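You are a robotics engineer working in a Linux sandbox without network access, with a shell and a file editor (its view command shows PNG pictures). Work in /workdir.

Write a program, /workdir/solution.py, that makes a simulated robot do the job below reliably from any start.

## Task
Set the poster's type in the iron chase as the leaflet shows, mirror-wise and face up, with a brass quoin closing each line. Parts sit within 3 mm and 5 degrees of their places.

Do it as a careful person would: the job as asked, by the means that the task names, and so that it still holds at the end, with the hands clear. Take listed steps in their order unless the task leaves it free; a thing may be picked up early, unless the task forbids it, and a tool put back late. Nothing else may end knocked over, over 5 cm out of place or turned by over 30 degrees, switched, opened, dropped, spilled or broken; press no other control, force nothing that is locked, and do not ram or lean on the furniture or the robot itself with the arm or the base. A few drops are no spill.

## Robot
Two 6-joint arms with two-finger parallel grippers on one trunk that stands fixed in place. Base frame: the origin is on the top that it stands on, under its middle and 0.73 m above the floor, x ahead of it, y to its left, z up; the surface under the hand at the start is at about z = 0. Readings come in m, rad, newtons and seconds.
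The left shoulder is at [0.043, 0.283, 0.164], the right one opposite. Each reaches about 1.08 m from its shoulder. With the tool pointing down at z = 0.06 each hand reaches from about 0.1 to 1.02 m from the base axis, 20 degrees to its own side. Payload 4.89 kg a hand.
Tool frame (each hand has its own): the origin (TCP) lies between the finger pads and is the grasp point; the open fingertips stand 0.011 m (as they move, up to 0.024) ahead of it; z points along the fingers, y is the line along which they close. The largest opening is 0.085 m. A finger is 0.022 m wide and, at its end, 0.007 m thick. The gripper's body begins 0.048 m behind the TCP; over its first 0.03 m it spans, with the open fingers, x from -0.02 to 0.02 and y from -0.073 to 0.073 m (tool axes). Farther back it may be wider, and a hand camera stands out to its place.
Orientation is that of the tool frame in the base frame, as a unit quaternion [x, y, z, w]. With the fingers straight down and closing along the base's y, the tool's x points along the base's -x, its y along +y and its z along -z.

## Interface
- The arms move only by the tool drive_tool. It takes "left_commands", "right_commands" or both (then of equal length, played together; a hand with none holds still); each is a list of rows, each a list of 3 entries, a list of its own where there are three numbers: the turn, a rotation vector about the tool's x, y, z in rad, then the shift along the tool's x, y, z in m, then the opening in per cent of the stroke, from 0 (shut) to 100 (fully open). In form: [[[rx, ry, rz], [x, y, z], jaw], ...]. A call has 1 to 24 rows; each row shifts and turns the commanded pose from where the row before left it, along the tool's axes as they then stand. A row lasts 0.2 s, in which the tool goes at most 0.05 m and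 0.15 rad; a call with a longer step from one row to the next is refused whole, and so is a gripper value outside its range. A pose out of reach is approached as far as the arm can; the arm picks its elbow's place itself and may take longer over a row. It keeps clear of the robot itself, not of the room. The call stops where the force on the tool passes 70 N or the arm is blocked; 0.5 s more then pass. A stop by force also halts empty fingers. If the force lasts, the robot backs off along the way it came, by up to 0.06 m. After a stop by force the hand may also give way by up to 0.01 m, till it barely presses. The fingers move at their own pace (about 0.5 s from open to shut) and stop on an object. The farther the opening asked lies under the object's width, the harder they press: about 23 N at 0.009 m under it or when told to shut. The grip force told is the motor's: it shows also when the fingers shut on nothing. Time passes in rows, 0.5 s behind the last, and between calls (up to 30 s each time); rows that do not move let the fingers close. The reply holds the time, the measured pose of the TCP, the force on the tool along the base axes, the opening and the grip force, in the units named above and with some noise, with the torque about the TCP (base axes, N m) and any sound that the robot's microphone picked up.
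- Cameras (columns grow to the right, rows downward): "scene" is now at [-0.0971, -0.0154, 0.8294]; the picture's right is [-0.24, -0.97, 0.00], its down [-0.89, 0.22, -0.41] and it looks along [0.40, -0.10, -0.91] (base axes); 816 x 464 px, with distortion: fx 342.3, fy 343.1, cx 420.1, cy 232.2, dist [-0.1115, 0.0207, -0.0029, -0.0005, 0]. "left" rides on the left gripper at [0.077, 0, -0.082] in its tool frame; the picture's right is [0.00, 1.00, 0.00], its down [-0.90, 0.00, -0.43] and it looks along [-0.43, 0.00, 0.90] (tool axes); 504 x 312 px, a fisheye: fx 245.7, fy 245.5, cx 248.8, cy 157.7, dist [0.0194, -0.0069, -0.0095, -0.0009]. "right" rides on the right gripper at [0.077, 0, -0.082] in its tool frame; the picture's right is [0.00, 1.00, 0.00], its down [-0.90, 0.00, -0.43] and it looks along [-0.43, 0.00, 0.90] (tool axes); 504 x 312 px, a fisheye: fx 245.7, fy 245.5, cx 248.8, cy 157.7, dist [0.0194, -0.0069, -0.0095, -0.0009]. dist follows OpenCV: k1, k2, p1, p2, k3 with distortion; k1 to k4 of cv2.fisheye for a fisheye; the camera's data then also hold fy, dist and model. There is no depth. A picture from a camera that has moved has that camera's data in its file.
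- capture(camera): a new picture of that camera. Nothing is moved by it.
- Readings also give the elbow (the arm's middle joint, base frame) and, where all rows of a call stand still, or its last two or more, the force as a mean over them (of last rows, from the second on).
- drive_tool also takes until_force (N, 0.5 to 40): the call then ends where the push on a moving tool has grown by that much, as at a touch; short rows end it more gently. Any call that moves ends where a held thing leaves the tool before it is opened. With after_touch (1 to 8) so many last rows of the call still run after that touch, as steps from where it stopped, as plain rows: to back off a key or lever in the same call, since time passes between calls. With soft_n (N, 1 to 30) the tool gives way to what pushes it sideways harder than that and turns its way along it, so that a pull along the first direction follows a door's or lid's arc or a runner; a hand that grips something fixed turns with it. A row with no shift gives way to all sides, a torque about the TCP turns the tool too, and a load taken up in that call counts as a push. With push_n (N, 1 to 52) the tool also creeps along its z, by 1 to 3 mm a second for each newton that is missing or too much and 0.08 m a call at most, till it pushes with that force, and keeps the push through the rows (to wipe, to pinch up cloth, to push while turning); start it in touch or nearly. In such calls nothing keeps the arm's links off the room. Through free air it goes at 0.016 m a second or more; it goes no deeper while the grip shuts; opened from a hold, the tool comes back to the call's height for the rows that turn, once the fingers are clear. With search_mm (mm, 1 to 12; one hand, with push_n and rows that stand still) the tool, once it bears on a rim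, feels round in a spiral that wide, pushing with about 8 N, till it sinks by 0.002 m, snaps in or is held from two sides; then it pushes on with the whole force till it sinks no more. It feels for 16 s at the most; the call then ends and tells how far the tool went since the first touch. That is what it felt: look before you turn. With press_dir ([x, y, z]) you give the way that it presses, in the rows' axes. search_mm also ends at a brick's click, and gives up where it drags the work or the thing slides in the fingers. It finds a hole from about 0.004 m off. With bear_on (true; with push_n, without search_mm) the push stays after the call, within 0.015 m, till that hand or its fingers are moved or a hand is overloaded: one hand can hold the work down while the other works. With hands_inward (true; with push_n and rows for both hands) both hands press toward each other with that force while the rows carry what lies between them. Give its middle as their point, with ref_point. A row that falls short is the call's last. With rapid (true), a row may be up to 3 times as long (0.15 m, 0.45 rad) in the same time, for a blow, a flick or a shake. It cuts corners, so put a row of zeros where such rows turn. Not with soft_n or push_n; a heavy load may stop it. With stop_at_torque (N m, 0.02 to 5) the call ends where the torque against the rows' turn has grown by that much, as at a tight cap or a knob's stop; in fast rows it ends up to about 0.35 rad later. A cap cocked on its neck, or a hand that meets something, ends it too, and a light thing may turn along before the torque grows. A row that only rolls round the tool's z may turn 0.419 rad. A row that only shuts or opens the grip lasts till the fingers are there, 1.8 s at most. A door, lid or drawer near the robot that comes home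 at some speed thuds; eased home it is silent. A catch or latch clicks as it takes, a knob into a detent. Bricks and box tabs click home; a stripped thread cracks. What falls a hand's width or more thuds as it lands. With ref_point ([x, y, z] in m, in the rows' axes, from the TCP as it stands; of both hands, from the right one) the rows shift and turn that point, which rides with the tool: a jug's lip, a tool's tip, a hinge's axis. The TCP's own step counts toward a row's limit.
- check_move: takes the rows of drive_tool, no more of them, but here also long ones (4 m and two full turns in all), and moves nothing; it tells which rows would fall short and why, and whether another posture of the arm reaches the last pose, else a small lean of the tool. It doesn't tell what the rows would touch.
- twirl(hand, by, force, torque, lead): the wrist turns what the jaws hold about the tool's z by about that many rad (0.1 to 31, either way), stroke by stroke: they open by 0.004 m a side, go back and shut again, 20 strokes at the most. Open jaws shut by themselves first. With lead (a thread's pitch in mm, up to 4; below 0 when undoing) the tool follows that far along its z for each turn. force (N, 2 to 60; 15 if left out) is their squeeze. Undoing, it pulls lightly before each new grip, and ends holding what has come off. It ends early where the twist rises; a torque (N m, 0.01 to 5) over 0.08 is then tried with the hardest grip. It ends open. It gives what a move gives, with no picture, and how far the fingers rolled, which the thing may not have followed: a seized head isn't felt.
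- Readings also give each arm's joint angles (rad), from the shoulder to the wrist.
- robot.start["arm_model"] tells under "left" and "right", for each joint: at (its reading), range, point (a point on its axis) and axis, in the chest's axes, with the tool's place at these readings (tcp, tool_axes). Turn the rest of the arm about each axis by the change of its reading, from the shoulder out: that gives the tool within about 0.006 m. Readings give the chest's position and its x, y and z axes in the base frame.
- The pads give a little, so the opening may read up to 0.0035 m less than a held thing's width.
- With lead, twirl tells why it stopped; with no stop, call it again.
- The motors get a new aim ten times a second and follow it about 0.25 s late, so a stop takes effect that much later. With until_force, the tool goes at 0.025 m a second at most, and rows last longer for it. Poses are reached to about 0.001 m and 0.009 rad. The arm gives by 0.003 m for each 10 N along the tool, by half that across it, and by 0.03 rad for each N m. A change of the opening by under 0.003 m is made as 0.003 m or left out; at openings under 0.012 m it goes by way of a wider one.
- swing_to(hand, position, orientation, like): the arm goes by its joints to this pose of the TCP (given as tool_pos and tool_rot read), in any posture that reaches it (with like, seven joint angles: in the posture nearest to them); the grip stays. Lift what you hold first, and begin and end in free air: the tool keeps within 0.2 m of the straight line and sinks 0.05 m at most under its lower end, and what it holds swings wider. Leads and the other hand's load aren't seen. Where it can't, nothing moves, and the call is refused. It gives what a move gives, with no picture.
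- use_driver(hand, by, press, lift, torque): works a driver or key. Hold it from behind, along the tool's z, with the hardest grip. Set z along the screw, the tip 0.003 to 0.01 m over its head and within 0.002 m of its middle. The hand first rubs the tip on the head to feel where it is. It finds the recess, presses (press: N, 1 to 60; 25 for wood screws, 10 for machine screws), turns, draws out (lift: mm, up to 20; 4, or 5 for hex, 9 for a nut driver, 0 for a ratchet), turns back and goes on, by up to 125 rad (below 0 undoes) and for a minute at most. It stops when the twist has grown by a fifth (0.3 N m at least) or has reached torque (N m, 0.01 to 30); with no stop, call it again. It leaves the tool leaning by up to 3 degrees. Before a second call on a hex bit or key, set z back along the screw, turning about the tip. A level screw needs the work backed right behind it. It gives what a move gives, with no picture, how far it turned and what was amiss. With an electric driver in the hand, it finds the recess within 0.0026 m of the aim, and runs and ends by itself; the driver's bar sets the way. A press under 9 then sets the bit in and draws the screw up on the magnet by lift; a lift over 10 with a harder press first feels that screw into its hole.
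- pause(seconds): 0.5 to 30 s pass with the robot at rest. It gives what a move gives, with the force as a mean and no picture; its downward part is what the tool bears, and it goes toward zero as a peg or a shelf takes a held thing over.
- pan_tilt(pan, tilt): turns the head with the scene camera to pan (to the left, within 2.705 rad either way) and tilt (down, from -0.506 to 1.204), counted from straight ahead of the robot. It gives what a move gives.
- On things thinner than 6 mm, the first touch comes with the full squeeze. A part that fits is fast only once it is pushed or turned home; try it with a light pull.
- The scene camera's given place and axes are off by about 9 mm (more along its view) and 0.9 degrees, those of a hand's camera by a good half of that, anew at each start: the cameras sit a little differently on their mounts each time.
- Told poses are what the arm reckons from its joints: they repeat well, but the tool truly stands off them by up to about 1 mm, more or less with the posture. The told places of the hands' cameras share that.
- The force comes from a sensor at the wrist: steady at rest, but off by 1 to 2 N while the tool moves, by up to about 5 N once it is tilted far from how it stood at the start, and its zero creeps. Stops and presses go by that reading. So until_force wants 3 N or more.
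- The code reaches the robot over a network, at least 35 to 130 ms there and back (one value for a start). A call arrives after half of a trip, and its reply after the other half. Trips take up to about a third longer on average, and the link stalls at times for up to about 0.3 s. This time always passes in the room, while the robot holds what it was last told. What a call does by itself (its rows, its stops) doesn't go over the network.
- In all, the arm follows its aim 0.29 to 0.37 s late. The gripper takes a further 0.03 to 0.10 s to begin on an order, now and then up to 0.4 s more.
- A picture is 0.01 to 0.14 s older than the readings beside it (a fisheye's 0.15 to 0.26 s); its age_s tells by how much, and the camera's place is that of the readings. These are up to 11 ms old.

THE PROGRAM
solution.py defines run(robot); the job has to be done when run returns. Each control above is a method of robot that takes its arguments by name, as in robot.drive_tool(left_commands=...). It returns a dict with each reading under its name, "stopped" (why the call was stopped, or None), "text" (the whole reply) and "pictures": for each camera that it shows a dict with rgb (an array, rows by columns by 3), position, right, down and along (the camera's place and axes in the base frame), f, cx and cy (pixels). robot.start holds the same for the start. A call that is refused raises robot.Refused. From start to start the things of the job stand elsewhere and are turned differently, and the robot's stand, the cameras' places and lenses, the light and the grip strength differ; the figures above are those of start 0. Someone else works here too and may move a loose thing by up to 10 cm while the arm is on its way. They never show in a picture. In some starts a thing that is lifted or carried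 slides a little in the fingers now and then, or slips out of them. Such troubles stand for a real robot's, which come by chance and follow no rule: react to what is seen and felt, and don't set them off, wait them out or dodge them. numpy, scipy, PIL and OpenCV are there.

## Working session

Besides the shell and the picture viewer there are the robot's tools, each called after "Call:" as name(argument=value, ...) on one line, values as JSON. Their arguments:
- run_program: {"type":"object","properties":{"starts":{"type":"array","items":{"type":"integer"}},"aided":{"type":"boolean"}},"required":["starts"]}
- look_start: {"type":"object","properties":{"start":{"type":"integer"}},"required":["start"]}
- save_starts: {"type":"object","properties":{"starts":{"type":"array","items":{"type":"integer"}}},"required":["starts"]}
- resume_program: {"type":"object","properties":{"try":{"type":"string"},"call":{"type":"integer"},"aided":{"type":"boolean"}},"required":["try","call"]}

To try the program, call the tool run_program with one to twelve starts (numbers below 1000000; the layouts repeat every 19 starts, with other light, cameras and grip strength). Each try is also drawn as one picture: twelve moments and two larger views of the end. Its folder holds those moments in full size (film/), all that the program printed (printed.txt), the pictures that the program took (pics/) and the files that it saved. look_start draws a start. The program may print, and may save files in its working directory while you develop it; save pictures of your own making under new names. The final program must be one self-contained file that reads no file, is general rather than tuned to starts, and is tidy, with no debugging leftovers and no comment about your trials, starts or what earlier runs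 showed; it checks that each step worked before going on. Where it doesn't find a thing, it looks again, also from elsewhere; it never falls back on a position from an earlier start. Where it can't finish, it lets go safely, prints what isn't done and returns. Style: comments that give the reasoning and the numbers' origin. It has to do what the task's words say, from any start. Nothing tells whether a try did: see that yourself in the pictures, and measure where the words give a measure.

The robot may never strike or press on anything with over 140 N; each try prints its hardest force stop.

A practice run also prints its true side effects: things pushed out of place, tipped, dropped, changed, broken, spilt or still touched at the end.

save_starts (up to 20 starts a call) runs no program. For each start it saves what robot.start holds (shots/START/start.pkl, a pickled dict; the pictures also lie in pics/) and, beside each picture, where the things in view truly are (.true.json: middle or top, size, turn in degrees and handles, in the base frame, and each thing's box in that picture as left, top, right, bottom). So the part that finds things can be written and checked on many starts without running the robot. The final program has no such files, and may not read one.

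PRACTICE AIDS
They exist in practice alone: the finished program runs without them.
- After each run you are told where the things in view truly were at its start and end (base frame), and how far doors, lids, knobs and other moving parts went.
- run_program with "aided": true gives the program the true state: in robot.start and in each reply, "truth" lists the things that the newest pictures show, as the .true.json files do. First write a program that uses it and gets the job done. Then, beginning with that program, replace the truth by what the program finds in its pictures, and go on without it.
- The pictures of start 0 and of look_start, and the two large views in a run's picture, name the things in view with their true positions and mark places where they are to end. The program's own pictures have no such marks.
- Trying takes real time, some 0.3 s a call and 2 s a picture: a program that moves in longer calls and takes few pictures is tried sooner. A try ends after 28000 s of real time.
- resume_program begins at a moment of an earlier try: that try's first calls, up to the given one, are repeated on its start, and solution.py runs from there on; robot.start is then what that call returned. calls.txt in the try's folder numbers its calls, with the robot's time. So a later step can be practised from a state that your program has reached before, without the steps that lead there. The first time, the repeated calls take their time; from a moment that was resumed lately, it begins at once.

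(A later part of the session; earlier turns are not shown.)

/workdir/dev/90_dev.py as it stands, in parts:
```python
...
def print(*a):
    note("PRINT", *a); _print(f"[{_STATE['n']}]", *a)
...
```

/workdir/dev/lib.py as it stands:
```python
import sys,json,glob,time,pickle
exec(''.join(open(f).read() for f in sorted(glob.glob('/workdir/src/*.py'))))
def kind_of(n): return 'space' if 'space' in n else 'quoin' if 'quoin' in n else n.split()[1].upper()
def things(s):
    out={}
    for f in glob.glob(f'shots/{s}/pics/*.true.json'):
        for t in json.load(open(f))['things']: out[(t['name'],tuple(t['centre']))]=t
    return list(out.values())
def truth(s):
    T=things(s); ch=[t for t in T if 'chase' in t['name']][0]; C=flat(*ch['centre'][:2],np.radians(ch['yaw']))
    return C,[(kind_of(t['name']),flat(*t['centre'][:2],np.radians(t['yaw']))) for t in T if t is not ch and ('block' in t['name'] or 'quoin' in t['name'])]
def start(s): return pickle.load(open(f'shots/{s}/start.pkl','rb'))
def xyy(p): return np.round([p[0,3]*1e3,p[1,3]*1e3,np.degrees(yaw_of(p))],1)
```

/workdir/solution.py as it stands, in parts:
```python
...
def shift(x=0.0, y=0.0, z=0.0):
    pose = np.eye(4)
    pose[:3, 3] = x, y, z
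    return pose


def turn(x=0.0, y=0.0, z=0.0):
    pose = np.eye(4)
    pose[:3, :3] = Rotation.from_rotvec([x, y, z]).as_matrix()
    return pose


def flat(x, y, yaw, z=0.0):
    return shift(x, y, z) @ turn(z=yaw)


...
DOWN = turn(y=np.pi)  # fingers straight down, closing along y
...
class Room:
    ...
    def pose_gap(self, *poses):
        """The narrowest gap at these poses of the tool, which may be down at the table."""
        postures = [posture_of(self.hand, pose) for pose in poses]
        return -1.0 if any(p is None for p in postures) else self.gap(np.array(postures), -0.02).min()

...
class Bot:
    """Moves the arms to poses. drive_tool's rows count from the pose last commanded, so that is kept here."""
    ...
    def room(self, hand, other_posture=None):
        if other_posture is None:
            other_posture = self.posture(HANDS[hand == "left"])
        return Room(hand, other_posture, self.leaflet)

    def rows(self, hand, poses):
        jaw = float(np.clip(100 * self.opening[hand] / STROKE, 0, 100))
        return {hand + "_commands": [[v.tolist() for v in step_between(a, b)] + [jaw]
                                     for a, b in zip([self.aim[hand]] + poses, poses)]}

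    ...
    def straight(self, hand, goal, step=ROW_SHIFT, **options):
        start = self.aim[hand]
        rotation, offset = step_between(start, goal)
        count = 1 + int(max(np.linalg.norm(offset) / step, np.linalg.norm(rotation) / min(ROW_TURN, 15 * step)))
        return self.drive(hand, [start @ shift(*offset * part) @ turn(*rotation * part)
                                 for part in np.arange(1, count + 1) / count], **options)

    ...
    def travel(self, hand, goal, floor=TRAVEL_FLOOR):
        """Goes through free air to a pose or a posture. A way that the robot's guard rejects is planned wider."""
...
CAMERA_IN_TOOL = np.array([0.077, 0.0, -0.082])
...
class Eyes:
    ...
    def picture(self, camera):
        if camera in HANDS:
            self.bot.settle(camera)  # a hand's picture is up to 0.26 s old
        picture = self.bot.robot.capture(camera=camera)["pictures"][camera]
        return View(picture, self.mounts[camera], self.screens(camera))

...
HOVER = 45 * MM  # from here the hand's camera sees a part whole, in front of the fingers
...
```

View /tmp/m103c.png

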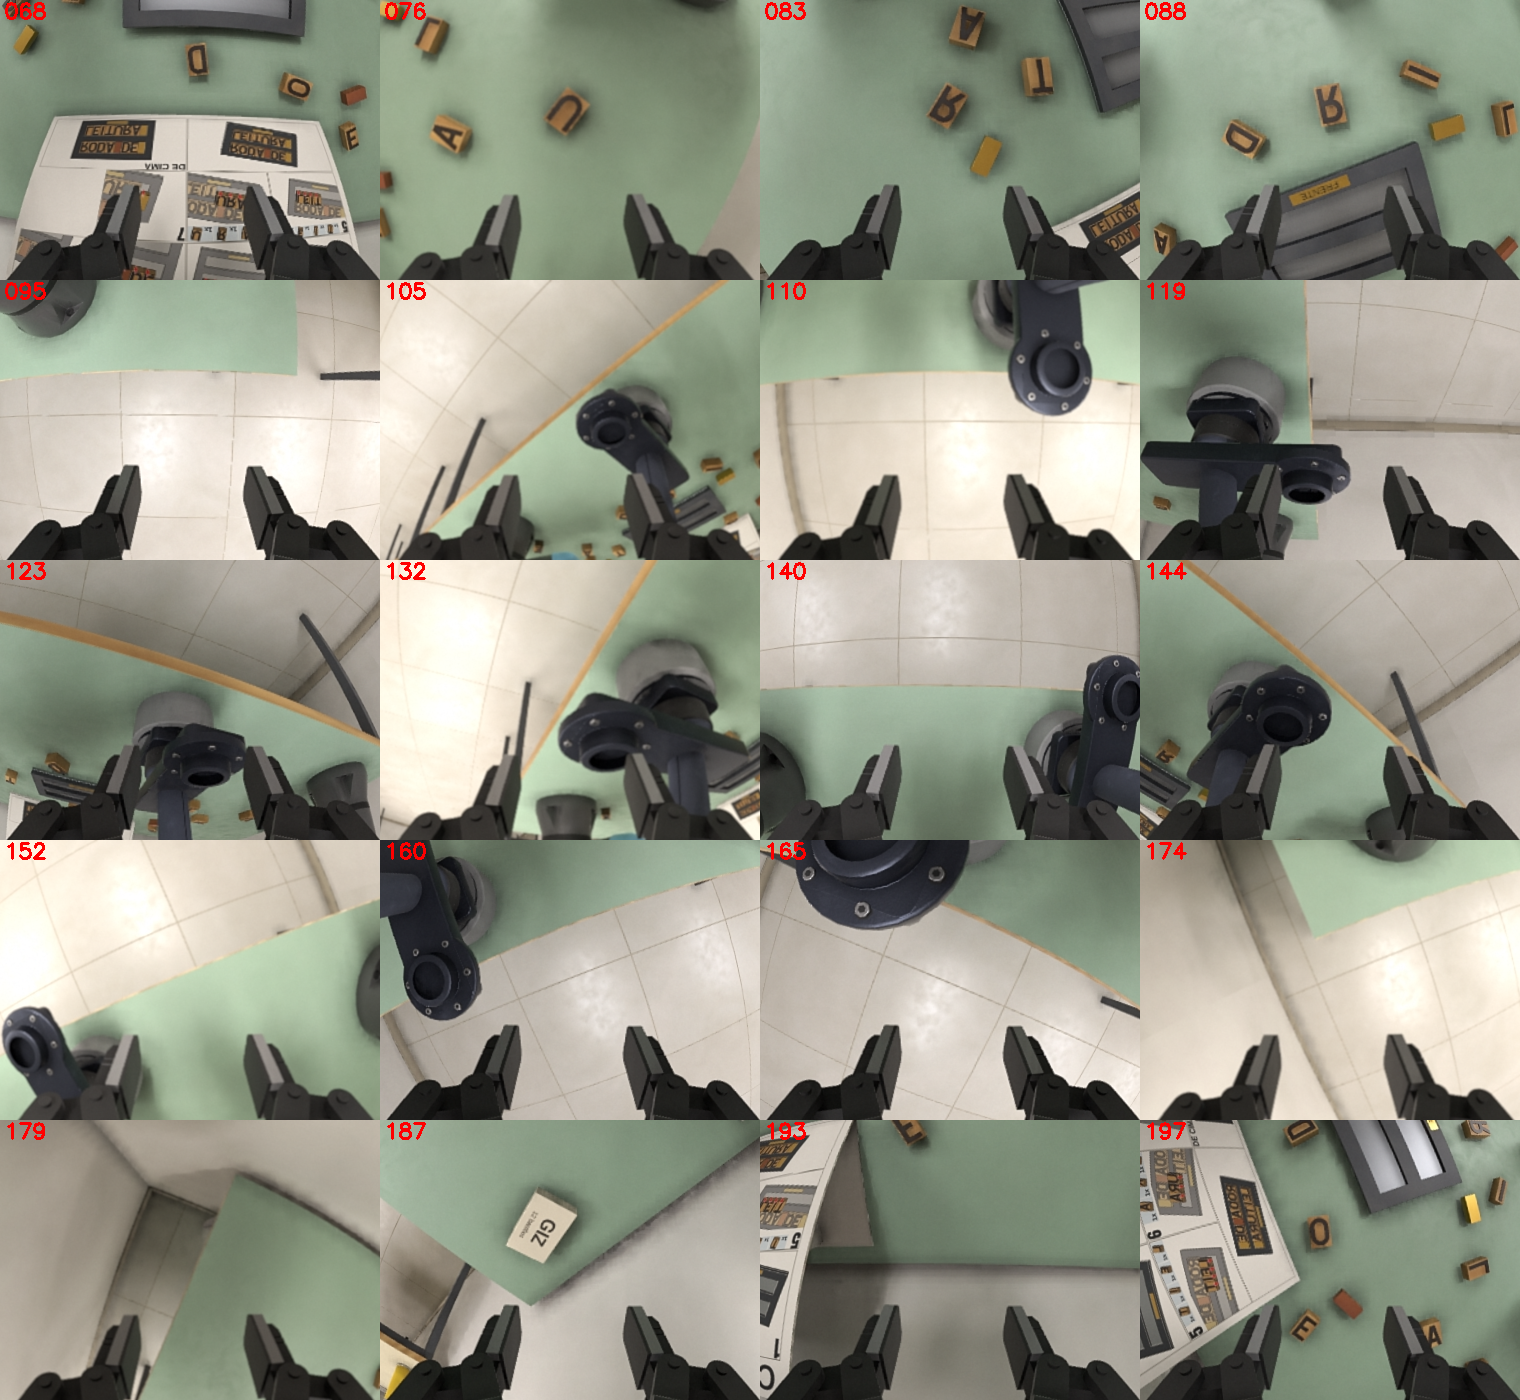

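View /tmp/s103.png

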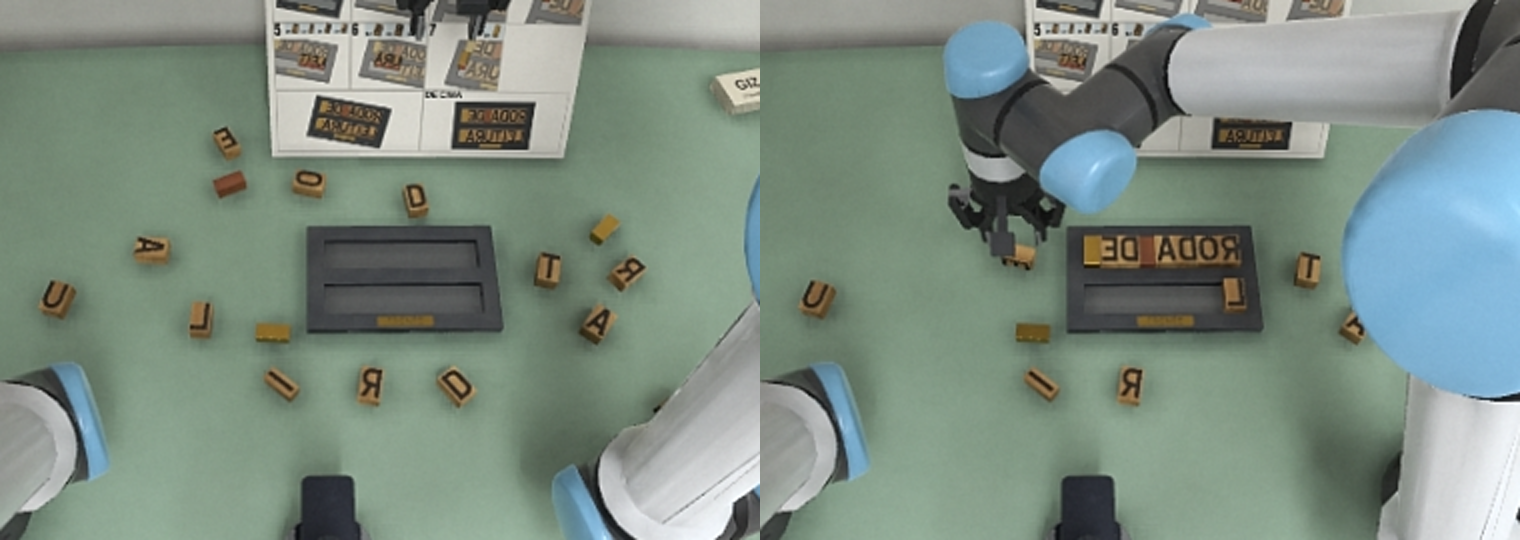

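```bash
cd /workdir && cmp solution.py runs/023_start118/solution.py && cp solution.py /workdir/dev/final_v1.py && cp -r src dev/src_v1 && cat dev/build.sh && cat dev/90_dev.py && grep -n "note(" src/*.py | cut -c1-170
```

```text
#!/bin/sh
cd /workdir; cat src/*.py dev/90_dev.py "$@" > solution.py; python3 -c "import solution"; rm -rf __pycache__


# ----- development only -----
import pickle, time, traceback
_T0 = time.time(); _STATE = {"t": 0, "n": 0, "truth": None}; _LOG = []
def xyy(p): return [round(float(v), 1) for v in (p[0, 3] * 1e3, p[1, 3] * 1e3, np.degrees(yaw_of(p)))]
def _s(a):
    if isinstance(a, (list, tuple)): return "(" + " ".join(_s(b) for b in a) + ")"
    if isinstance(a, (float, np.floating)): return f"{a:.4g}"
    return str(a)
def note(*a):
    _LINES.append(f"[{_STATE['n']} {_STATE['t']:.0f}s {time.time() - _T0:.0f}r] " + " ".join(_s(b) for b in a))
_LINES = []; _CAP = 1500; _MAXTRY = 12
def truly(part):
    T = [t for t in (_STATE["truth"] or []) if "chase" not in t["name"]]
    if not T: return ""
    t = min(T, key=lambda t: np.linalg.norm(np.array(t["centre"]) - part.middle()))
    d = (np.array(t["centre"]) - part.middle()) @ part.pose[:3, :3] * 1e3
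    return f"TRUE {t['name'].split()[1]} {np.round(d, 1)} yaw {np.degrees(wrap(np.radians(t['yaw']) - yaw_of(part.pose))):.0f} tilt {t.get('tilt')}"
_drive = Bot.drive
def _drive_logged(self, hand, poses, **o):
    r = _drive(self, hand, poses, **o)
    if r == "the arm fell short":
        note("SHORT", hand, len(poses), np.round(poses[-1][:3, 3], 3), np.round(self.pose(hand)[:3, 3], 3), np.round(step_between(poses[-1], self.pose(hand))[0], 3), self.reading["text"][:700])
    return r
Bot.drive = _drive_logged
_print = print
def print(*a):
    note("PRINT", *a); _print(f"[{_STATE['n']}]", *a)
class _Proxy:
    def __init__(self, robot): self._r = robot; self.start = robot.start; self.Refused = robot.Refused
    def __getattr__(self, name):
        f = getattr(self._r, name)
        def call(**k):
            _STATE["n"] += 1
            if time.time() - _T0 > _CAP or sum("Trying" in l for l in _LINES[-400:]) > _MAXTRY: raise RuntimeError("dev cap")
            r = f(**k)
            if "t" in r: _STATE["t"] = r["t"]
            if r.get("truth"): _STATE["truth"] = r["truth"]
            if r.get("stopped") and "as much as was asked" not in r["stopped"]: note("STOPPED", r["stopped"])
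            for line in r["text"].splitlines():
                if "sound" in line.lower() or "heard" in line.lower(): note("SOUND", line)
            return r
        return call
_picture = Eyes.picture
def _logged(self, camera):
    v = _picture(self, camera)
    lens = {k: w for k, w in v.lens.items() if k != "rgb"}
    st = lambda L: [(p.kind, p.pose.copy(), p.match) for p in L]
    _LOG.append(dict(n=_STATE["n"], camera=camera, lens=lens, png=cv2.imencode(".png", v.lens["rgb"][..., ::-1])[1], screens=v.screens,
                     mount=self.mounts.get(camera, np.zeros(6)), chase=self.chase, leaflet=self.bot.leaflet, loose=st(self.loose), set=st(self.set.values()),
                     held=self.held and dict(vars(self.held)), tool={h: self.bot.pose(h) for h in HANDS}, truth=_STATE["truth"]))
    return v
Eyes.picture = _logged
_run = run
def run(robot):
    try:
        _run(_Proxy(robot))
    except Exception:
        print(traceback.format_exc())
    finally:
        pickle.dump(_LOG, open("log.pkl", "wb")); open("notes.txt", "w").write("\n".join(_LINES) + "\n")
        _print("pictures", len(_LOG), "calls", _STATE["n"], "robot s", _STATE["t"], "real s", round(time.time() - _T0))
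src/60_eyes.py:129:                note("calibrated", hand, np.round(mount * 1e3, 1), xyy(chase), round(error, 2), len(views))
src/60_eyes.py:141:        note("chase", xyy(np.linalg.inv(self.chase) @ chase), round(support, 2))
src/60_eyes.py:171:        note("in hand", np.round(inner(taken.pose, part.pose[:3, 3]) / MM, 1), round(part.match, 2), truly(taken))
src/60_eyes.py:180:        note("in place", part.kind, len(views), np.round(inner(part.pose, seen.pose[:3, 3]) / MM, 1), xyy(np.linalg.inv(part.pose) @ seen.pose)[2], rou
src/60_eyes.py:209:        note("seen", [(p.kind, *xyy(p.pose), round(p.match, 2), *p.rivals) for p in found])
src/60_eyes.py:247:        note("examined", np.round(point, 3), part.kind, xyy(part.pose), np.round(part.middle() / MM), np.round(part.pose[2, :3], 2), round(part.match, 
src/60_eyes.py:290:            note("search", missing, round(new_strength, 3), round(odd_strength, 3), len(doubtful), round(unseen_share, 2))
src/70_job.py:232:        note("gauged", round(width / MM, 1), held.span, self.to_gauge)
src/70_job.py:242:            note("option", part.kind, xyy(part.pose), hand, round(option.cost, 1), grip.for_setting, round(grip.cost, 2), round(grip.pose[2, 2], 2))
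src/70_job.py:288:            note("clearing", xyy(part.pose), np.round(part.pose[2, :3], 2), round(pose[2, 2], 2))
src/70_job.py:352:            note("  feel", np.round(np.array(goal[:3]) / MM, 1), touched, np.round(where / MM, 1), np.round(bot.reading[held.hand + "_wrist_force"], 1))
src/70_job.py:458:                note("=====", PLACES[number][0])
```

```bash
cd /workdir && sh dev/build.sh && tail -3 solution.py
```

```text
    finally:
        pickle.dump(_LOG, open("log.pkl", "wb")); open("notes.txt", "w").write("\n".join(_LINES) + "\n")
        _print("pictures", len(_LOG), "calls", _STATE["n"], "robot s", _STATE["t"], "real s", round(time.time() - _T0))
```

Call:
run_program(starts=[103,106,112], aided=true)

```text
start 103: the program ran to its end; ended at 892 s after 580 calls; force stops 0; side effects: none; picture: runs/024_start103/film.png
truly, at the start (base frame, m): iron chase middle [0.355, -0.1, 0.009], turned -90.0 degrees; letter r type block middle [0.361, -0.4, 0.012], turned -143.0 degrees; letter o type block middle [0.505, 0.02, 0.012], turned 166.0 degrees; letter d type block middle [0.476, -0.125, 0.012], turned 98.0 degrees; letter a type block middle [0.286, -0.348, 0.012], turned -129.0 degrees; blank space block middle [0.506, 0.131, 0.01], turned 24.0 degrees; letter d type block middle [0.204, -0.158, 0.012], turned 128.0 degrees; letter e type block middle [0.175, -0.427, 0.012], turned 33.0 degrees; brass quoin middle [0.276, 0.066, 0.01], turned 176.0 degrees; letter l type block middle [0.296, 0.157, 0.012], turned -93.0 degrees; letter e type block middle [0.577, 0.139, 0.012], turned -60.0 degrees; letter i type block middle [0.209, 0.054, 0.012], turned -40.0 degrees; letter t type block middle [0.365, -0.293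, 0.012], turned -104.0 degrees; letter u type block middle [0.328, 0.348, 0.012], turned -106.0 degrees; letter r type block middle [0.206, -0.054, 0.012], turned -100.0 degrees; letter a type block middle [0.4, 0.229, 0.012], turned 175.0 degrees
truly, at the end (base frame, m): iron chase middle [0.355, -0.1, 0.009], turned -90.0 degrees; letter r type block middle [0.388, -0.188, 0.02], turned -90.0 degrees; letter o type block middle [0.388, -0.16, 0.02], turned 90.0 degrees; letter d type block middle [0.388, -0.057, 0.02], turned -90.0 degrees; letter a type block middle [0.322, -0.035, 0.02], turned -90.0 degrees; blank space block middle [0.388, -0.081, 0.018], turned 90.0 degrees; letter d type block middle [0.387, -0.133, 0.02], turned -90.0 degrees; letter e type block middle [0.323, -0.164, 0.02], turned -90.0 degrees; brass quoin middle [0.387, -0.01, 0.018], turned 89.0 degrees; letter l type block middle [0.323, -0.189, 0.02], turned -90.0 degrees; letter e type block middle [0.387, -0.032, 0.02], turned -90.0 degrees; letter i type block middle [0.322, -0.143, 0.02], turned -90.0 degrees; letter t type block middle [0.322, -0.12, 0.02], turned -90.0 degrees; letter u type block middle [0.322, -0.091, 0.02], turned -90.0 degrees; letter r type block middle [0.322, -0.063, 0.02], turned -90.0 degrees; letter a type block middle [0.388, -0.105, 0.02], turned -90.0 degrees
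[394] Trying again: the E did not come up with the hand.
[580] Both lines are set and closed.
pictures 86 calls 580 robot s 891.6 real s 859

start 106: the program ran to its end; ended at 762 s after 536 calls; force stops 0; side effects: none; picture: runs/024_start106/film.png
truly, at the start (base frame, m): iron chase middle [0.305, -0.05, 0.009], turned -90.0 degrees; letter r type block middle [0.206, -0.28, 0.012], turned 50.0 degrees; letter o type block middle [0.323, -0.262, 0.012], turned 69.0 degrees; letter d type block middle [0.259, -0.359, 0.012], turned 118.0 degrees; letter a type block middle [0.086, -0.225, 0.012], turned -147.0 degrees; blank space block middle [0.379, 0.223, 0.01], turned -80.0 degrees; letter d type block middle [0.236, -0.436, 0.012], turned -108.0 degrees; letter e type block middle [0.235, -0.219, 0.012], turned -99.0 degrees; brass quoin middle [0.195, -0.034, 0.01], turned -10.0 degrees; letter l type block middle [0.319, 0.136, 0.012], turned -49.0 degrees; letter e type block middle [0.155, 0.269, 0.012], turned -155.0 degrees; letter i type block middle [0.257, 0.162, 0.012], turned 3.0 degrees; letter t type block middle [0.138, -0.038, 0.012], turned 93.0 degrees; letter u type block middle [0.081, 0.162, 0.012], turned -79.0 degrees; letter r type block middle [0.062, 0.223, 0.012], turned 44.0 degrees; letter a type block middle [0.248, 0.378, 0.012], turned 156.0 degrees
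truly, at the end (base frame, m): iron chase middle [0.305, -0.05, 0.009], turned -90.0 degrees; letter r type block middle [0.273, -0.013, 0.02], turned -90.0 degrees; letter o type block middle [0.338, -0.11, 0.02], turned 90.0 degrees; letter d type block middle [0.337, -0.083, 0.02], turned -90.0 degrees; letter a type block middle [0.337, -0.055, 0.02], turned -90.0 degrees; blank space block middle [0.338, -0.031, 0.018], turned -90.0 degrees; letter d type block middle [0.338, -0.007, 0.02], turned -90.0 degrees; letter e type block middle [0.337, 0.018, 0.02], turned -90.0 degrees; brass quoin middle [0.337, 0.04, 0.018], turned 90.0 degrees; letter l type block middle [0.272, -0.139, 0.02], turned -90.0 degrees; letter e type block middle [0.272, -0.114, 0.02], turned -90.0 degrees; letter i type block middle [0.273, -0.093, 0.02], turned -90.0 degrees; letter t type block middle [0.273, -0.07, 0.02], turned -90.0 degrees; letter u type block middle [0.273, -0.041, 0.02], turned -90.0 degrees; letter r type block middle [0.337, -0.138, 0.02], turned -90.0 degrees; letter a type block middle [0.272, 0.015, 0.02], turned -90.0 degrees
[536] Both lines are set and closed.
pictures 75 calls 536 robot s 761.5 real s 774

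start 112: the program ran to its end; ended at 836 s after 559 calls; force stops 0; side effects: none; picture: runs/024_start112/film.png
truly, at the start (base frame, m): iron chase middle [0.205, -0.031, 0.009], turned -9.0 degrees; letter r type block middle [0.535, -0.225, 0.012], turned 83.0 degrees; letter o type block middle [0.367, -0.292, 0.012], turned -114.0 degrees; letter d type block middle [0.467, -0.408, 0.012], turned -51.0 degrees; letter a type block middle [0.407, -0.129, 0.012], turned 82.0 degrees; blank space block middle [0.349, 0.182, 0.01], turned -92.0 degrees; letter d type block middle [0.463, -0.055, 0.012], turned 34.0 degrees; letter e type block middle [0.318, -0.222, 0.012], turned -93.0 degrees; brass quoin middle [0.297, 0.344, 0.01], turned -174.0 degrees; letter l type block middle [0.387, 0.117, 0.012], turned -84.0 degrees; letter e type block middle [0.236, 0.42, 0.012], turned 165.0 degrees; letter i type block middle [0.396, 0.237, 0.012], turned 91.0 degrees; letter t type block middle [0.165, -0.179, 0.012], turned -101.0 degrees; letter u type block middle [0.46, 0.02, 0.012], turned 5.0 degrees; letter r type block middle [0.28, 0.281, 0.012], turned -179.0 degrees; brass quoin middle [0.397, -0.007, 0.01], turned 145.0 degrees
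truly, at the end (base frame, m): iron chase middle [0.205, -0.031, 0.009], turned -9.0 degrees; letter r type block middle [0.297, -0.013, 0.02], turned -9.0 degrees; letter o type block middle [0.27, -0.008, 0.02], turned 171.0 degrees; letter d type block middle [0.168, 0.008, 0.02], turned -9.0 degrees; letter a type block middle [0.215, 0.0, 0.02], turned -9.0 degrees; blank space block middle [0.191, 0.004, 0.018], turned 171.0 degrees; letter d type block middle [0.243, -0.004, 0.02], turned -9.0 degrees; letter e type block middle [0.143, 0.012, 0.02], turned -9.0 degrees; brass quoin middle [0.111, -0.048, 0.018], turned 171.0 degrees; letter l type block middle [0.287, -0.078, 0.02], turned -9.0 degrees; letter e type block middle [0.263, -0.074, 0.02], turned -9.0 degrees; letter i type block middle [0.242, -0.071, 0.02], turned -9.0 degrees; letter t type block middle [0.219, -0.067, 0.02], turned -9.0 degrees; letter u type block middle [0.191, -0.061, 0.02], turned -9.0 degrees; letter r type block middle [0.163, -0.057, 0.02], turned -9.0 degrees; letter a type block middle [0.135, -0.052, 0.02], turned -9.0 degrees
[559] Both lines are set and closed.
pictures 82 calls 559 robot s 836.2 real s 828
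```

```bash
cd /workdir && sed -n 490,514p runs/022_start103/calls.txt | tr '\n' ';'; echo; grep -v " seen \|  feel\|in place\| chase " runs/024_start103/notes.txt | cut -c1-190 | sed -n 1,110p
```

```text
490 769.5 s drive_tool;491 769.7 s check_move;492 772.7 s drive_tool;493 773.8 s pause;494 773.9 s capture;495 776.4 s drive_tool;496 777.9 s drive_tool;497 779.8 s drive_tool;498 781.8 s drive_tool;499 783.7 s drive_tool;500 784.9 s drive_tool;501 786.5 s drive_tool;502 787.6 s pause;503 787.7 s capture;504 802.2 s check_move;505 805.5 s drive_tool;506 806.6 s pause;507 809.4 s drive_tool;508 810.6 s drive_tool;509 812.0 s drive_tool;510 812.5 s check_move;511 817.1 s drive_tool;512 818.2 s pause;513 818.3 s capture;514 821.3 s drive_tool;
[30 35s 30r] calibrated left [-3.   0.1  0.   2.1  3.8  0.5] (354.5 -100.3 -89.8) 0.2 5
[54 70s 59r] calibrated right [ -4.4   3.2   0.3  -8.2   7.5 -10.2] (355.3 -99.9 -90) 0.13 5
[59 74s 74r] search (R A E L U) 0.32 0 1 1
[65 87s 81r] search (R E) 0.261 0 1 1
[71 95s 90r] search (R E) 0.239 0 0 1
[75 101s 98r] search (E) 0.001 0 0 1
[80 114s 108r] search (E) 0.001 0 0 1
[88 131s 126r] search (E) 0.122 0.122 0 1
[92 142s 134r] search (E) 0.058 0.108 0 1
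[99 156s 145r] search (E) 0.007 0.108 0 1
[114 179s 171r] examined [-0.098 -0.03   0.   ] E (-85 22.7 -2.1) [-94.  22.   7.] [-0.79  0.04 -0.61] -0.4 TRUE i [ 181.1  -28.4 -243.5] yaw -38 tilt 0
[114 179s 171r] search (E) 0.239 0.239 3 1
[121 203s 189r] search (E) 0.069 0.078 0 1
[126 216s 198r] search (E) 0.007 0.027 0 1
[134 237s 213r] search (E) 0.011 0.027 0 1
[140 251s 223r] search (E) 0.011 0.027 0 1
[146 261s 231r] search (E) 0.011 0.027 0 1
[151 269s 238r] search (E) 0.011 0.027 0 0.99
[151 269s 238r] search (E) 0.011 0.027 0 0.98
[151 269s 238r] search (E) 0.011 0.027 0 0.93
[155 276s 246r] search (E) 0.011 0.027 0 0.86
[161 287s 257r] search (E) 0.011 0.027 0 0.85
[167 297s 265r] ===== R
[167 297s 265r] option R (360.9 -400.5 -142.6) right 1.1 True 0 -1
[171 302s 270r] option R (361.3 -400.3 -142.7) right 0.6 True 0 -1
[181 315s 281r] in hand [ 0.  -0.  -0.6] 0.95 TRUE r [ 1.1 -0.4  0.1] yaw 0 tilt 7
[190 329s 295r] ===== O
[190 329s 295r] option O (505.5 20.4 166) right 1.2 True 0 -1
[194 334s 300r] option O (505.3 20.4 165.8) right 0.6 True 0 -1
[204 347s 312r] in hand [0.  0.  2.4] 0.92 TRUE o [ 0.7 -0.5  0.5] yaw -180 tilt 7
[213 361s 325r] ===== D
[213 361s 325r] option D (476 -124.3 98.2) right 0.7 True 0 -1
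[217 364s 329r] option D (204 -157.7 127) right 1 True 0 -1
[221 368s 332r] option D (203.9 -158 127.1) right 0.7 True 0 -1
[232 384s 348r] in hand [ 0.  -0.   2.1] 0.94 TRUE d [ 0.4 -0.9  1.2] yaw -0 tilt 7
[241 398s 363r] ===== A
[241 398s 363r] option A (400.5 229.3 174.7) right 1.6 True 0 -1
[245 404s 368r] option A (400.6 229.3 175) right 0.9 True 0 -1
[255 418s 381r] in hand [ 0.  -0.   1.5] 0.93 TRUE a [-0.2 -0.4  0.2] yaw 0 tilt 7
[264 432s 396r] ===== space
[264 432s 396r] option space (505.3 129.6 24.8) right 1.1 True 0 -1
[268 436s 400r] option space (505.3 130.1 24) right 0.6 True 0 -1
[278 449s 411r] in hand [-0.   0.   3.6] 0.92 TRUE space [-0.7 -0.3  0.7] yaw 180 tilt 8
[287 464s 427r] ===== D
[288 464s 428r] search (D) 0.229 0 0 1
[292 470s 434r] option D (479.3 -36.9 96) right 1.1 True 0 -1
[296 478s 439r] option D (479.8 -36.4 95.3) right 0.6 True 0 -1
[307 495s 456r] in hand [ 0.  -0.  -0.9] 0.92 TRUE d [-1.3 -0.2 -0. ] yaw -0 tilt 8
[316 510s 471r] ===== E
[316 510s 471r] option E (579.3 138.8 -59.1) right 2.2 True 1.2 -0.98
[320 514s 476r] option E (577.9 138.5 -60.7) right 1.7 True 1.2 -0.98
[330 526s 488r] in hand [0.  0.  0.5] 0.88 TRUE e [-0.2 -0.9  0.2] yaw 0 tilt 8
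[339 540s 511r] ===== quoin
[339 540s 511r] option quoin (276.6 65 -3.8) right 1.5 True 0 -1
[343 546s 517r] option quoin (276.5 65.5 -4.4) right 1 True 0 -1
[353 560s 530r] in hand [-0.   0.   0.9] 0.9 TRUE quoin [ 0.6 -0.7  0.4] yaw -180 tilt 0
[365 579s 549r] ===== L
[365 579s 549r] option L (296.7 157 -92.9) right 1.1 True 0 -1
[369 583s 553r] option L (296.5 157 -92.8) right 0.8 True 0 -1
[379 596s 564r] in hand [0.  0.  1.1] 0.92 TRUE l [ 0.9 -0.6  0.2] yaw 0 tilt 7
[388 609s 578r] ===== E
[388 609s 584r] option E (173.7 -426.5 32.6) right 9.5 False 6.58 -0.73
[388 609s 591r] option E (173.7 -426.5 32.6) right 9.5 False 6.58 -0.73
[394 633s 605r] SHORT right 4 [ 0.188 -0.422  0.074] [ 0.19  -0.421  0.048] [-0.003  0.016  0.007] t: 633.0
left_tool_pos: [0.3375, 0.3654, 0.472]
left_tool_rot: [-0.15, 0.989, 0.002, 0.0]
left_wrist_force: [0.7, -0.3, 0.5]
left_ft_torque: [0.0, 0.09, -0.02]
left_grip_width: 0.0543
left_finger_force: 0.0
left_joint angles: [-0.297, -0.494, 0.0, 1.599, 1.107, 1.574, 0.003]
left_elbow: [-0.13, 0.354, 0.5379]
right_tool_pos: [0.19, -0.4211, 0.0482]
right_tool_rot: [0.923, 0.141, -0.354, 0.058]
right_wrist_force: [6.7, 4.0, -14.1]
right_ft_torque: [0.04, -0.63, -0.16]
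right_grip_width: 0.042
right_finger_force: 36.4
right_joint angles: [-0.312, -0.202, 0.0, 2.62, 1.785, 1.974, 2.658]
right_elbow: [-0.0191, -0.387, 0.5799]
right hand out of reach, approached as far as the arm can: row 3 (row 3
[394 633s 605r] PRINT Trying again: the E did not come up with the hand.
[395 634s 606r] ===== E
[395 634s 606r] clearing (387.5 87.5 90) [0. 0. 1.] -0.73
[407 658s 628r] option E (387.5 87.5 90) right 1.2 True 0 -1
[411 661s 632r] option E (388 95.4 75.1) right 0.9 True 0 -1
[422 680s 648r] in hand [ 0.   0.  -0.9] 0.92 TRUE e [-1.6 -0.3  0.1] yaw -0 tilt 7
[431 695s 662r] ===== I
[431 695s 662r] option I (209.4 54.1 140.2) right 1.1 True 0 -1
[435 699s 666r] option I (209.4 54.1 140.2) right 0.6 True 0 -1
[445 711s 677r] in hand [-0.   0.  -0.1] 0.82 TRUE i [-0.5 -0.5 -0.1] yaw -0 tilt 7
[454 725s 692r] ===== T
[454 725s 692r] option T (365.2 -293 -103.6) right 0.9 True 0 -1
[458 728s 695r] option T (364.8 -293.1 -103.8) right 0.5 True 0 -1
[468 739s 706r] in hand [-0.  -0.  -0.5] 0.91 TRUE t [ 0.1 -0.5 -0.6] yaw 0 tilt 7
[477 754s 723r] ===== U
[477 754s 723r] option U (328.4 348 -106) right 1.7 True 0 -1
[481 760s 728r] option U (328.2 347.9 -105.2) right 0.9 True 0 -1
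[491 772s 739r] in hand [-0.   0.   2.1] 0.88 TRUE u [ 0.6 -0.2  0.6] yaw 0 tilt 8
[500 786s 755r] ===== R
[500 786s 755r] option R (206.7 -53.5 -99.8) right 0.6 True 0 -1
[504 789s 758r] option R (205.9 -53.7 -99.8) right 0.3 True 0 -1
[514 800s 768r] in hand [-0.  -0.   0.2] 0.91 TRUE r [ 0.1 -0.5 -0.2] yaw 0 tilt 8
[523 814s 784r] ===== A
[523 814s 784r] option A (286.7 -347.4 -128.5) right 2.7 True 1.2 -0.98
[527 819s 787r] option A (286.7 -347.4 -128.5) right 2.1 True 1.2 -0.98
[537 831s 799r] in hand [0.  0.  0.3] 0.82 TRUE a [-0.3 -0.9  0.7] yaw 0 tilt 7
[546 846s 817r] ===== quoin
[546 846s 817r] option quoin (427.5 -380.7 45) right 1.6 True 0 -1
[550 850s 820r] option quoin (427.6 -380.6 45) right 0.8 True 0 -1
```

```bash
cd /workdir && grep -n -A22 "SHORT" runs/024_start103/notes.txt | cut -c1-400 | tail -8; grep -l "SHORT" runs/*/notes.txt | tr '\n' ' '; echo; for f in runs/0{13,15,17,18,20}_start8/notes.txt; do [ -f $f ] && echo $f && grep "option\|clearing\|PRINT" $f | grep -B1 -A3 "False" | cut -c1-140 | head -14; done; grep "option.*False" runs/01[35]*/notes.txt runs/024*/notes.txt | cut -c1-130 | awk '{k=$1; sub(/:.*/,"",k); k=k $5 $6; if(!(k in s)){s[k]=1; print}}' | head -50; cat dev/log.py | head -40
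```

```text
185-right_joint angles: [-0.312, -0.202, 0.0, 2.62, 1.785, 1.974, 2.658]
186-right_elbow: [-0.0191, -0.387, 0.5799]
187-right hand out of reach, approached as far as the arm can: row 3 (row 3
188-[394 633s 605r] PRINT Trying again: the E did not come up with the hand.
189-[395 634s 606r] ===== E
190-[395 634s 606r] clearing (387.5 87.5 90) [0. 0. 1.] -0.73
191-[399 641s 615r] seen ()
192-[407 658s 628r] chase (-0.5 0.4 -0) 1
runs/012_start6/notes.txt runs/024_start103/notes.txt 
runs/013_start8/notes.txt
[349 513s 412r] option L (295.9 156.9 -93.6) left 0.8 True 0 -1
[367 538s 435r] option E (173.9 -426.6 32.7) left 8.8 False 6.06 -0.73
[367 538s 439r] option E (173.9 -426.6 32.7) left 8.8 False 6.06 -0.73
[372 554s 447r] clearing (387.5 87.5 -135) [0. 0. 1.] -0.73
[382 576s 464r] option E (387.5 87.5 -135) left 1.3 True 0 -1
[386 579s 466r] option E (392.2 90.8 -136.4) left 0.7 True 0 -1
runs/017_start8/notes.txt
[142 236s 179r] PRINT Trying again: the right arm was stopped on its way: the held thing left the tool.
[159 262s 209r] option R (386 -243.7 -96) right 9.7 False 9.03 -1
[165 278s 219r] clearing (162.5 224 0) [0. 1. 0.] -1
[170 291s 228r] PRINT Trying again: the right arm was stopped on its way: the held thing left the tool.
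[188 321s 253r] option R (248 235 -17.1) right 1.5 True 0 -1
--
[271 441s 339r] PRINT Trying again: the right arm was stopped on its way: the held thing left the tool.
[288 462s 361r] option A (442.2 152.6 22.2) right 5.8 False 4.51 -0.73
[295 481s 371r] clearing (387.5 87.5 0) [0. 0. 1.] -0.66
[308 501s 387r] option A (387.5 87.5 0) right 1 True 0 -1
[312 505s 390r] option A (387.3 87.4 0.5) right 0.6 True 0 -1
--
[466 721s 550r] option L (296.6 156.9 -92.3) right 0.8 True 0 -1
[485 746s 576r] option E (173.2 -429 33.4) right 16.1 False 12.98 -0.58
runs/013_start1/notes.txt:[346 467s 391r] option E (453.3 313.8 70) right 4.2 False 3.5 -0.97
runs/013_start1/notes.txt:[351 476s 398r] option E (452.6 315.4 70.5) right 3.7 False 3 -1
runs/013_start1/notes.txt:[438 604s 490r] option U (291.4 518 103) left 4.5 False 3.5 -0.97
runs/013_start1/notes.txt:[442 609s 495r] option U (291 517.7 103.3) left 3.8 False 3.5 -0.97
runs/013_start12/notes.txt:[256 357s 308r] option E (55.8 104.2 142.9) left 4.2 False 3 -1
runs/013_start12/notes.txt:[261 367s 316r] option E (55.7 105.1 142.5) left 3.7 False 3 -1
runs/013_start12/notes.txt:[343 488s 410r] option E (85.8 -2.6 -154.7) left 5.3 False 4 -0.88
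runs/013_start14/notes.txt:[284 402s 351r] option quoin (304.7 190.1 140.6) left 3.5 False 3 -1
runs/013_start14/notes.txt:[301 452s 447r] option quoin (312.5 187.5 135) left 3 False 3 -1
runs/013_start14/notes.txt:[322 503s 543r] option quoin (311.9 188.2 134.3) left 3 False 3 -1
runs/013_start14/notes.txt:[339 551s 634r] option quoin (312.4 188.4 134) left 3 False 3 -1
runs/013_start14/notes.txt:[356 599s 723r] option quoin (312.3 188.1 134.3) left 3 False 3 -1
runs/013_start14/notes.txt:[373 647s 812r] option quoin (312 188.1 134.1) left 3 False 3 -1
runs/013_start14/notes.txt:[407 744s 987r] option quoin (312.6 188.3 134.1) left 3 False 3 -1
runs/013_start14/notes.txt:[424 792s 1079r] option quoin (312.2 188.4 134.2) left 3 False 3 -1
runs/013_start14/notes.txt:[475 936s 1351r] option quoin (312.1 188.3 134.2) left 3 False 3 -1
runs/013_start17/notes.txt:[75 104s 93r] option R (280.3 280.8 -177.9) left 4.4 False 3.5 -0.97
runs/013_start17/notes.txt:[79 110s 99r] option R (279.6 280.6 -179.4) left 3.7 False 3.5 -0.97
runs/013_start8/notes.txt:[367 538s 435r] option E (173.9 -426.6 32.7) left 8.8 False 6.06 -0.73
runs/015_start0/notes.txt:[163 223s 211r] option space (197.3 337.3 24.9) left 4.8 False 4 -0.88
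runs/015_start0/notes.txt:[167 228s 217r] option space (196.3 337.5 24.6) left 4.4 False 4 -0.88
runs/015_start11/notes.txt:[186 267s 249r] option D (236.3 -435.3 -107.7) left 4.8 False 3 -1
runs/015_start11/notes.txt:[192 282s 258r] option D (235.9 -435.4 -107.4) left 3.7 False 3 -1
runs/015_start11/notes.txt:[297 425s 378r] option E (154.4 268.9 -154.1) left 4.8 False 4 -0.88
runs/015_start11/notes.txt:[301 430s 385r] option E (154.2 268.7 -154.4) left 4.5 False 4 -0.88
runs/015_start11/notes.txt:[358 511s 449r] option T (137.9 -37.5 94.1) left 3.9 False 3.5 -0.97
runs/015_start11/notes.txt:[362 517s 453r] option T (137.6 -37.5 93.8) left 3.6 False 3.5 -0.97
runs/015_start13/notes.txt:[132 182s 179r] option D (517.9 -23.2 -90.7) right 3.4 False 3 -1
runs/015_start13/notes.txt:[136 189s 185r] option D (517.8 -22.6 -90.8) right 3 False 3 -1
runs/015_start13/notes.txt:[215 298s 279r] option D (205.8 -352.7 92.7) right 5.4 False 4 -0.88
runs/015_start13/notes.txt:[219 304s 284r] option D (206.1 -351.6 92.6) right 4.9 False 4 -0.88
runs/015_start14/notes.txt:[297 414s 376r] option L (30.5 288.3 107.1) left 6.1 False 4.5 -0.73
runs/015_start17/notes.txt:[393 544s 483r] option R (281.1 280.6 -178.5) right 4.2 False 3 -1
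runs/015_start17/notes.txt:[399 552s 489r] option R (279.2 280.8 -178.4) right 3 False 3 -1
runs/015_start17/notes.txt:[435 605s 535r] option A (56.4 282.7 122.1) right 5.6 False 4 -0.88
runs/015_start18/notes.txt:[286 439s 365r] option L (604 362.8 -155.7) left 5.1 False 4 -0.88
runs/015_start18/notes.txt:[290 445s 371r] option L (603.8 362.7 -154.6) left 5.4 False 4.5 -0.73
runs/015_start18/notes.txt:[326 506s 420r] option E (85.1 -30.9 43.6) left 4.6 False 4 -0.88
runs/015_start18/notes.txt:[330 512s 426r] option E (84.2 -31.3 43.3) left 4.6 False 4 -0.88
runs/015_start2/notes.txt:[251 365s 330r] option E (333.1 -2.1 168.2) left 6.3 False 5.4 -1
runs/024_start103/notes.txt:[388 609s 584r] option E (173.7 -426.5 32.6) right 9.5 False 6.58 -0.73
runs/024_start106/notes.txt:[194 278s 280r] option D (236.9 -435.5 -106.2) left 4.8 False 3 -1
runs/024_start106/notes.txt:[200 293s 292r] option D (235.9 -435.6 -107.5) left 3.8 False 3 -1
runs/024_start106/notes.txt:[309 440s 442r] option E (156.1 270.9 -153) left 4.8 False 4 -0.88
runs/024_start106/notes.txt:[313 445s 448r] option E (154.6 268.6 -154.3) left 4.5 False 4 -0.88
runs/024_start106/notes.txt:[385 539s 552r] option T (138.4 -37.7 93.5) left 4 False 3.5 -0.97
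runs/024_start106/notes.txt:[389 544s 558r] option T (138.3 -37.9 93.4) left 3.6 False 3.5 -0.97
runs/024_start112/notes.txt:[411 604s 610r] option R (280.4 281.7 -178.9) right 4.2 False 3 -1
runs/024_start112/notes.txt:[417 613s 617r] option R (280.7 282 -178.5) right 3.1 False 3 -1
runs/024_start112/notes.txt:[455 671s 676r] option A (56.1 283 121.9) right 5.6 False 4 -0.88
exec(open('/workdir/dev/lib.py').read())
def note(*a): print(*a)
def truly(p): return ''
def load(run): return pickle.load(open(f'/workdir/runs/{run}/log.pkl','rb'))
def entry(L,n): return min(L,key=lambda e:abs(e['n']-n))
def bgr(e): return cv2.imdecode(e['png'],1)
def view_of(e): return View(dict(e['lens'],rgb=bgr(e)[...,::-1]),e['mount'],e['screens'])
def parts(l): return [Part(*a) for a in l]
def draw(v,ps,scale=2,im=None,colour=(255,255,0)):
    if im is None: im=cv2.resize(v.lens['rgb'][...,::-1],None,fx=scale,fy=scale,interpolation=cv2.INTER_CUBIC)
    for p in ps:
        c=np.rint((v.project(p.corners())+.5)*scale-.5).astype(np.int32)
        cv2.polylines(im,[c[[1,3,7,5]]],True,colour,1)
        for k in (0,2,4,6): cv2.line(im,tuple(map(int,c[k])),tuple(map(int,c[k+1])),colour,1)
        u=v.project(outer(p.pose,[(0,.021,.023),(0,.035,.023)]))*scale
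        cv2.line(im,*[tuple(map(int,a)) for a in u],(0,0,255),1)
        cv2.putText(im,f'{p.kind[:2]} {p.match:.2f}',tuple(map(int,u[1])),0,.45,(255,255,255),1)
    return im
def sheet(ims,cols,out='/workdir/v/d.png'):
    h=max(i.shape[0] for i in ims); w=max(i.shape[1] for i in ims)
    ims=[cv2.copyMakeBorder(i,0,h-i.shape[0],0,w-i.shape[1],0) for i in ims]
    while len(ims)%cols: ims.append(0*ims[0])
    cv2.imwrite(out,np.vstack([np.hstack(ims[i:i+cols]) for i in range(0,len(ims),cols)]))
if __name__=='__main__' and sys.argv[0].endswith('log.py'):
    L=load(sys.argv[1]); ims=[]; sc=float(sys.argv[2])
    for n in sys.argv[3:]:
        e=entry(L,int(n)); v=view_of(e); ps=[]
        if e['held']: ps=[Part(e['held']['kind'],e['tool'][e['held']['hand']]@np.linalg.inv(e['held']['hold']))]
        im=draw(v,ps,sc); cv2.putText(im,str(e['n']),(5,15),0,.5,(255,255,255),1); ims.append(im)
    sheet(ims,2 if sc>1.2 else 3)
```

```bash
cd /workdir && ls runs/024_start103/film; ls runs/024_start103/pics/*.png | sed 's/.*\///;s/_.*//' | tr '\n' ' '; cat dev/feas6.py | head -60
```

```text
00_0s.png
01_35s.png
02_80s.png
03_104s.png
04_156s.png
05_229s.png
06_318s.png
07_440s.png
08_577s.png
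09_676s.png
10_791s.png
11_892s.png
000 000 000 009 014 021 025 030 034 045 050 054 059 063 068 069 076 083 088 095 105 110 118 123 128 136 145 151 160 167 174 179 184 191 197 202 212 222 226 237 247 251 255 267 277 281 292 301 305 316 326 327 331 335 347 356 360 371 380 384 395 408 412 422 432 444 452 456 468 477 481 491 501 505 515 525 529 539 548 552 563 572 576 586 596 600 610 623 627 # can every set part be taken out again, last one first?
exec(open('/workdir/dev/lib.py').read())
def note(*a): pass
class R:
    def __init__(s,st): s.start=st
for s in map(int,sys.argv[1:]):
    st=start(s); job=Job(R(st)); C,P=truth(s); t0=time.time(); E=job.eyes
    job.bot.leaflet=find_leaflet(View(st['pictures']['scene'])); E.chase=C
    for h in HANDS: job.bot.aim[h]=Skeleton(h,PARKS[0]).tool[0]
    E.set={n:Part(k,C@p,1.) for n,(k,p) in enumerate(PLACES)}; out=[]
    for n in range(15,-1,-1):
        p=E.set.pop(n); E.loose=[p]; o=job.best_option(p,moving_grips(p))
        out.append(f'{p.kind[:2]}:'+(f'{o.grip.cost:.1f}/{o.grip.span*1e3:.0f}/{job.low_gap(o.grip.pose,o.grip.span,o.grip.opening,p)*1e3:.0f}' if o else 'FAIL'))
    print(s,f'{time.time()-t0:.0f}s',*out)
```

```bash
cd /workdir && sed -n 387,396p runs/024_start103/calls.txt | tr '\n' ';'; cat src/*.py | grep -vE '^\s*note\(' > solution.py; cat >> solution.py <<'EOF'


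def run(robot):
    bot = Bot(robot); h = "right"
    def show(tag):
        r = bot.reading
        print(tag, r["right_tool_pos"], r["right_wrist_force"], r["right_ft_torque"], r["right_grip_width"], r["right_joint angles"], r["stopped"], r["text"].splitlines()[-2:] if "reach" in r["text"] else "")
    show("start")
    bot.opening[h] = 0.033
    bot.reading = robot.pause(seconds=1); show("rest")
    robot.capture(camera="right"); robot.capture(camera="scene")
    goal = shift(z=HOVER) @ bot.aim[h]
    print(robot.check_move(**bot.rows(h, [shift(z=z) @ bot.aim[h] for z in (0.011, 0.022, 0.034, 0.045)]))["text"])
    print("my gap", [round(bot.room(h).pose_gap(shift(z=z) @ bot.aim[h]), 4) for z in (0, 0.011, 0.022, 0.034, 0.045)])
    for k in range(4):
        bot.straight(h, shift(z=0.011) @ bot.aim[h], 0.015); show("up")
        bot.reading = robot.pause(seconds=1); show(" rest")
    robot.capture(camera="right")
    bot.opening["left"] = 0.054
    e = Eyes(bot); bot.leaflet = flat(0.55, -0.13, 0)
    for yaw in (-1.57, -2.2):
        pose = shift(0.17, -0.42, 0.08) @ turn(z=yaw) @ turn(y=0.25-0.9) @ DOWN @ shift(*-0.3*np.array([-np.sin(.25),0,np.cos(.25)]) - CAMERA_IN_TOOL)
        try:
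            bot.travel("left", pose); e.picture("left")
        except Exception as x: print("no view", x)
EOF
```

```text
387 609.4 s pause;388 609.5 s capture;389 623.0 s check_move;390 626.6 s drive_tool;391 627.7 s pause;392 630.5 s drive_tool;393 631.6 s drive_tool;394 633.0 s drive_tool;395 634.4 s drive_tool;396 634.9 s check_move;
```

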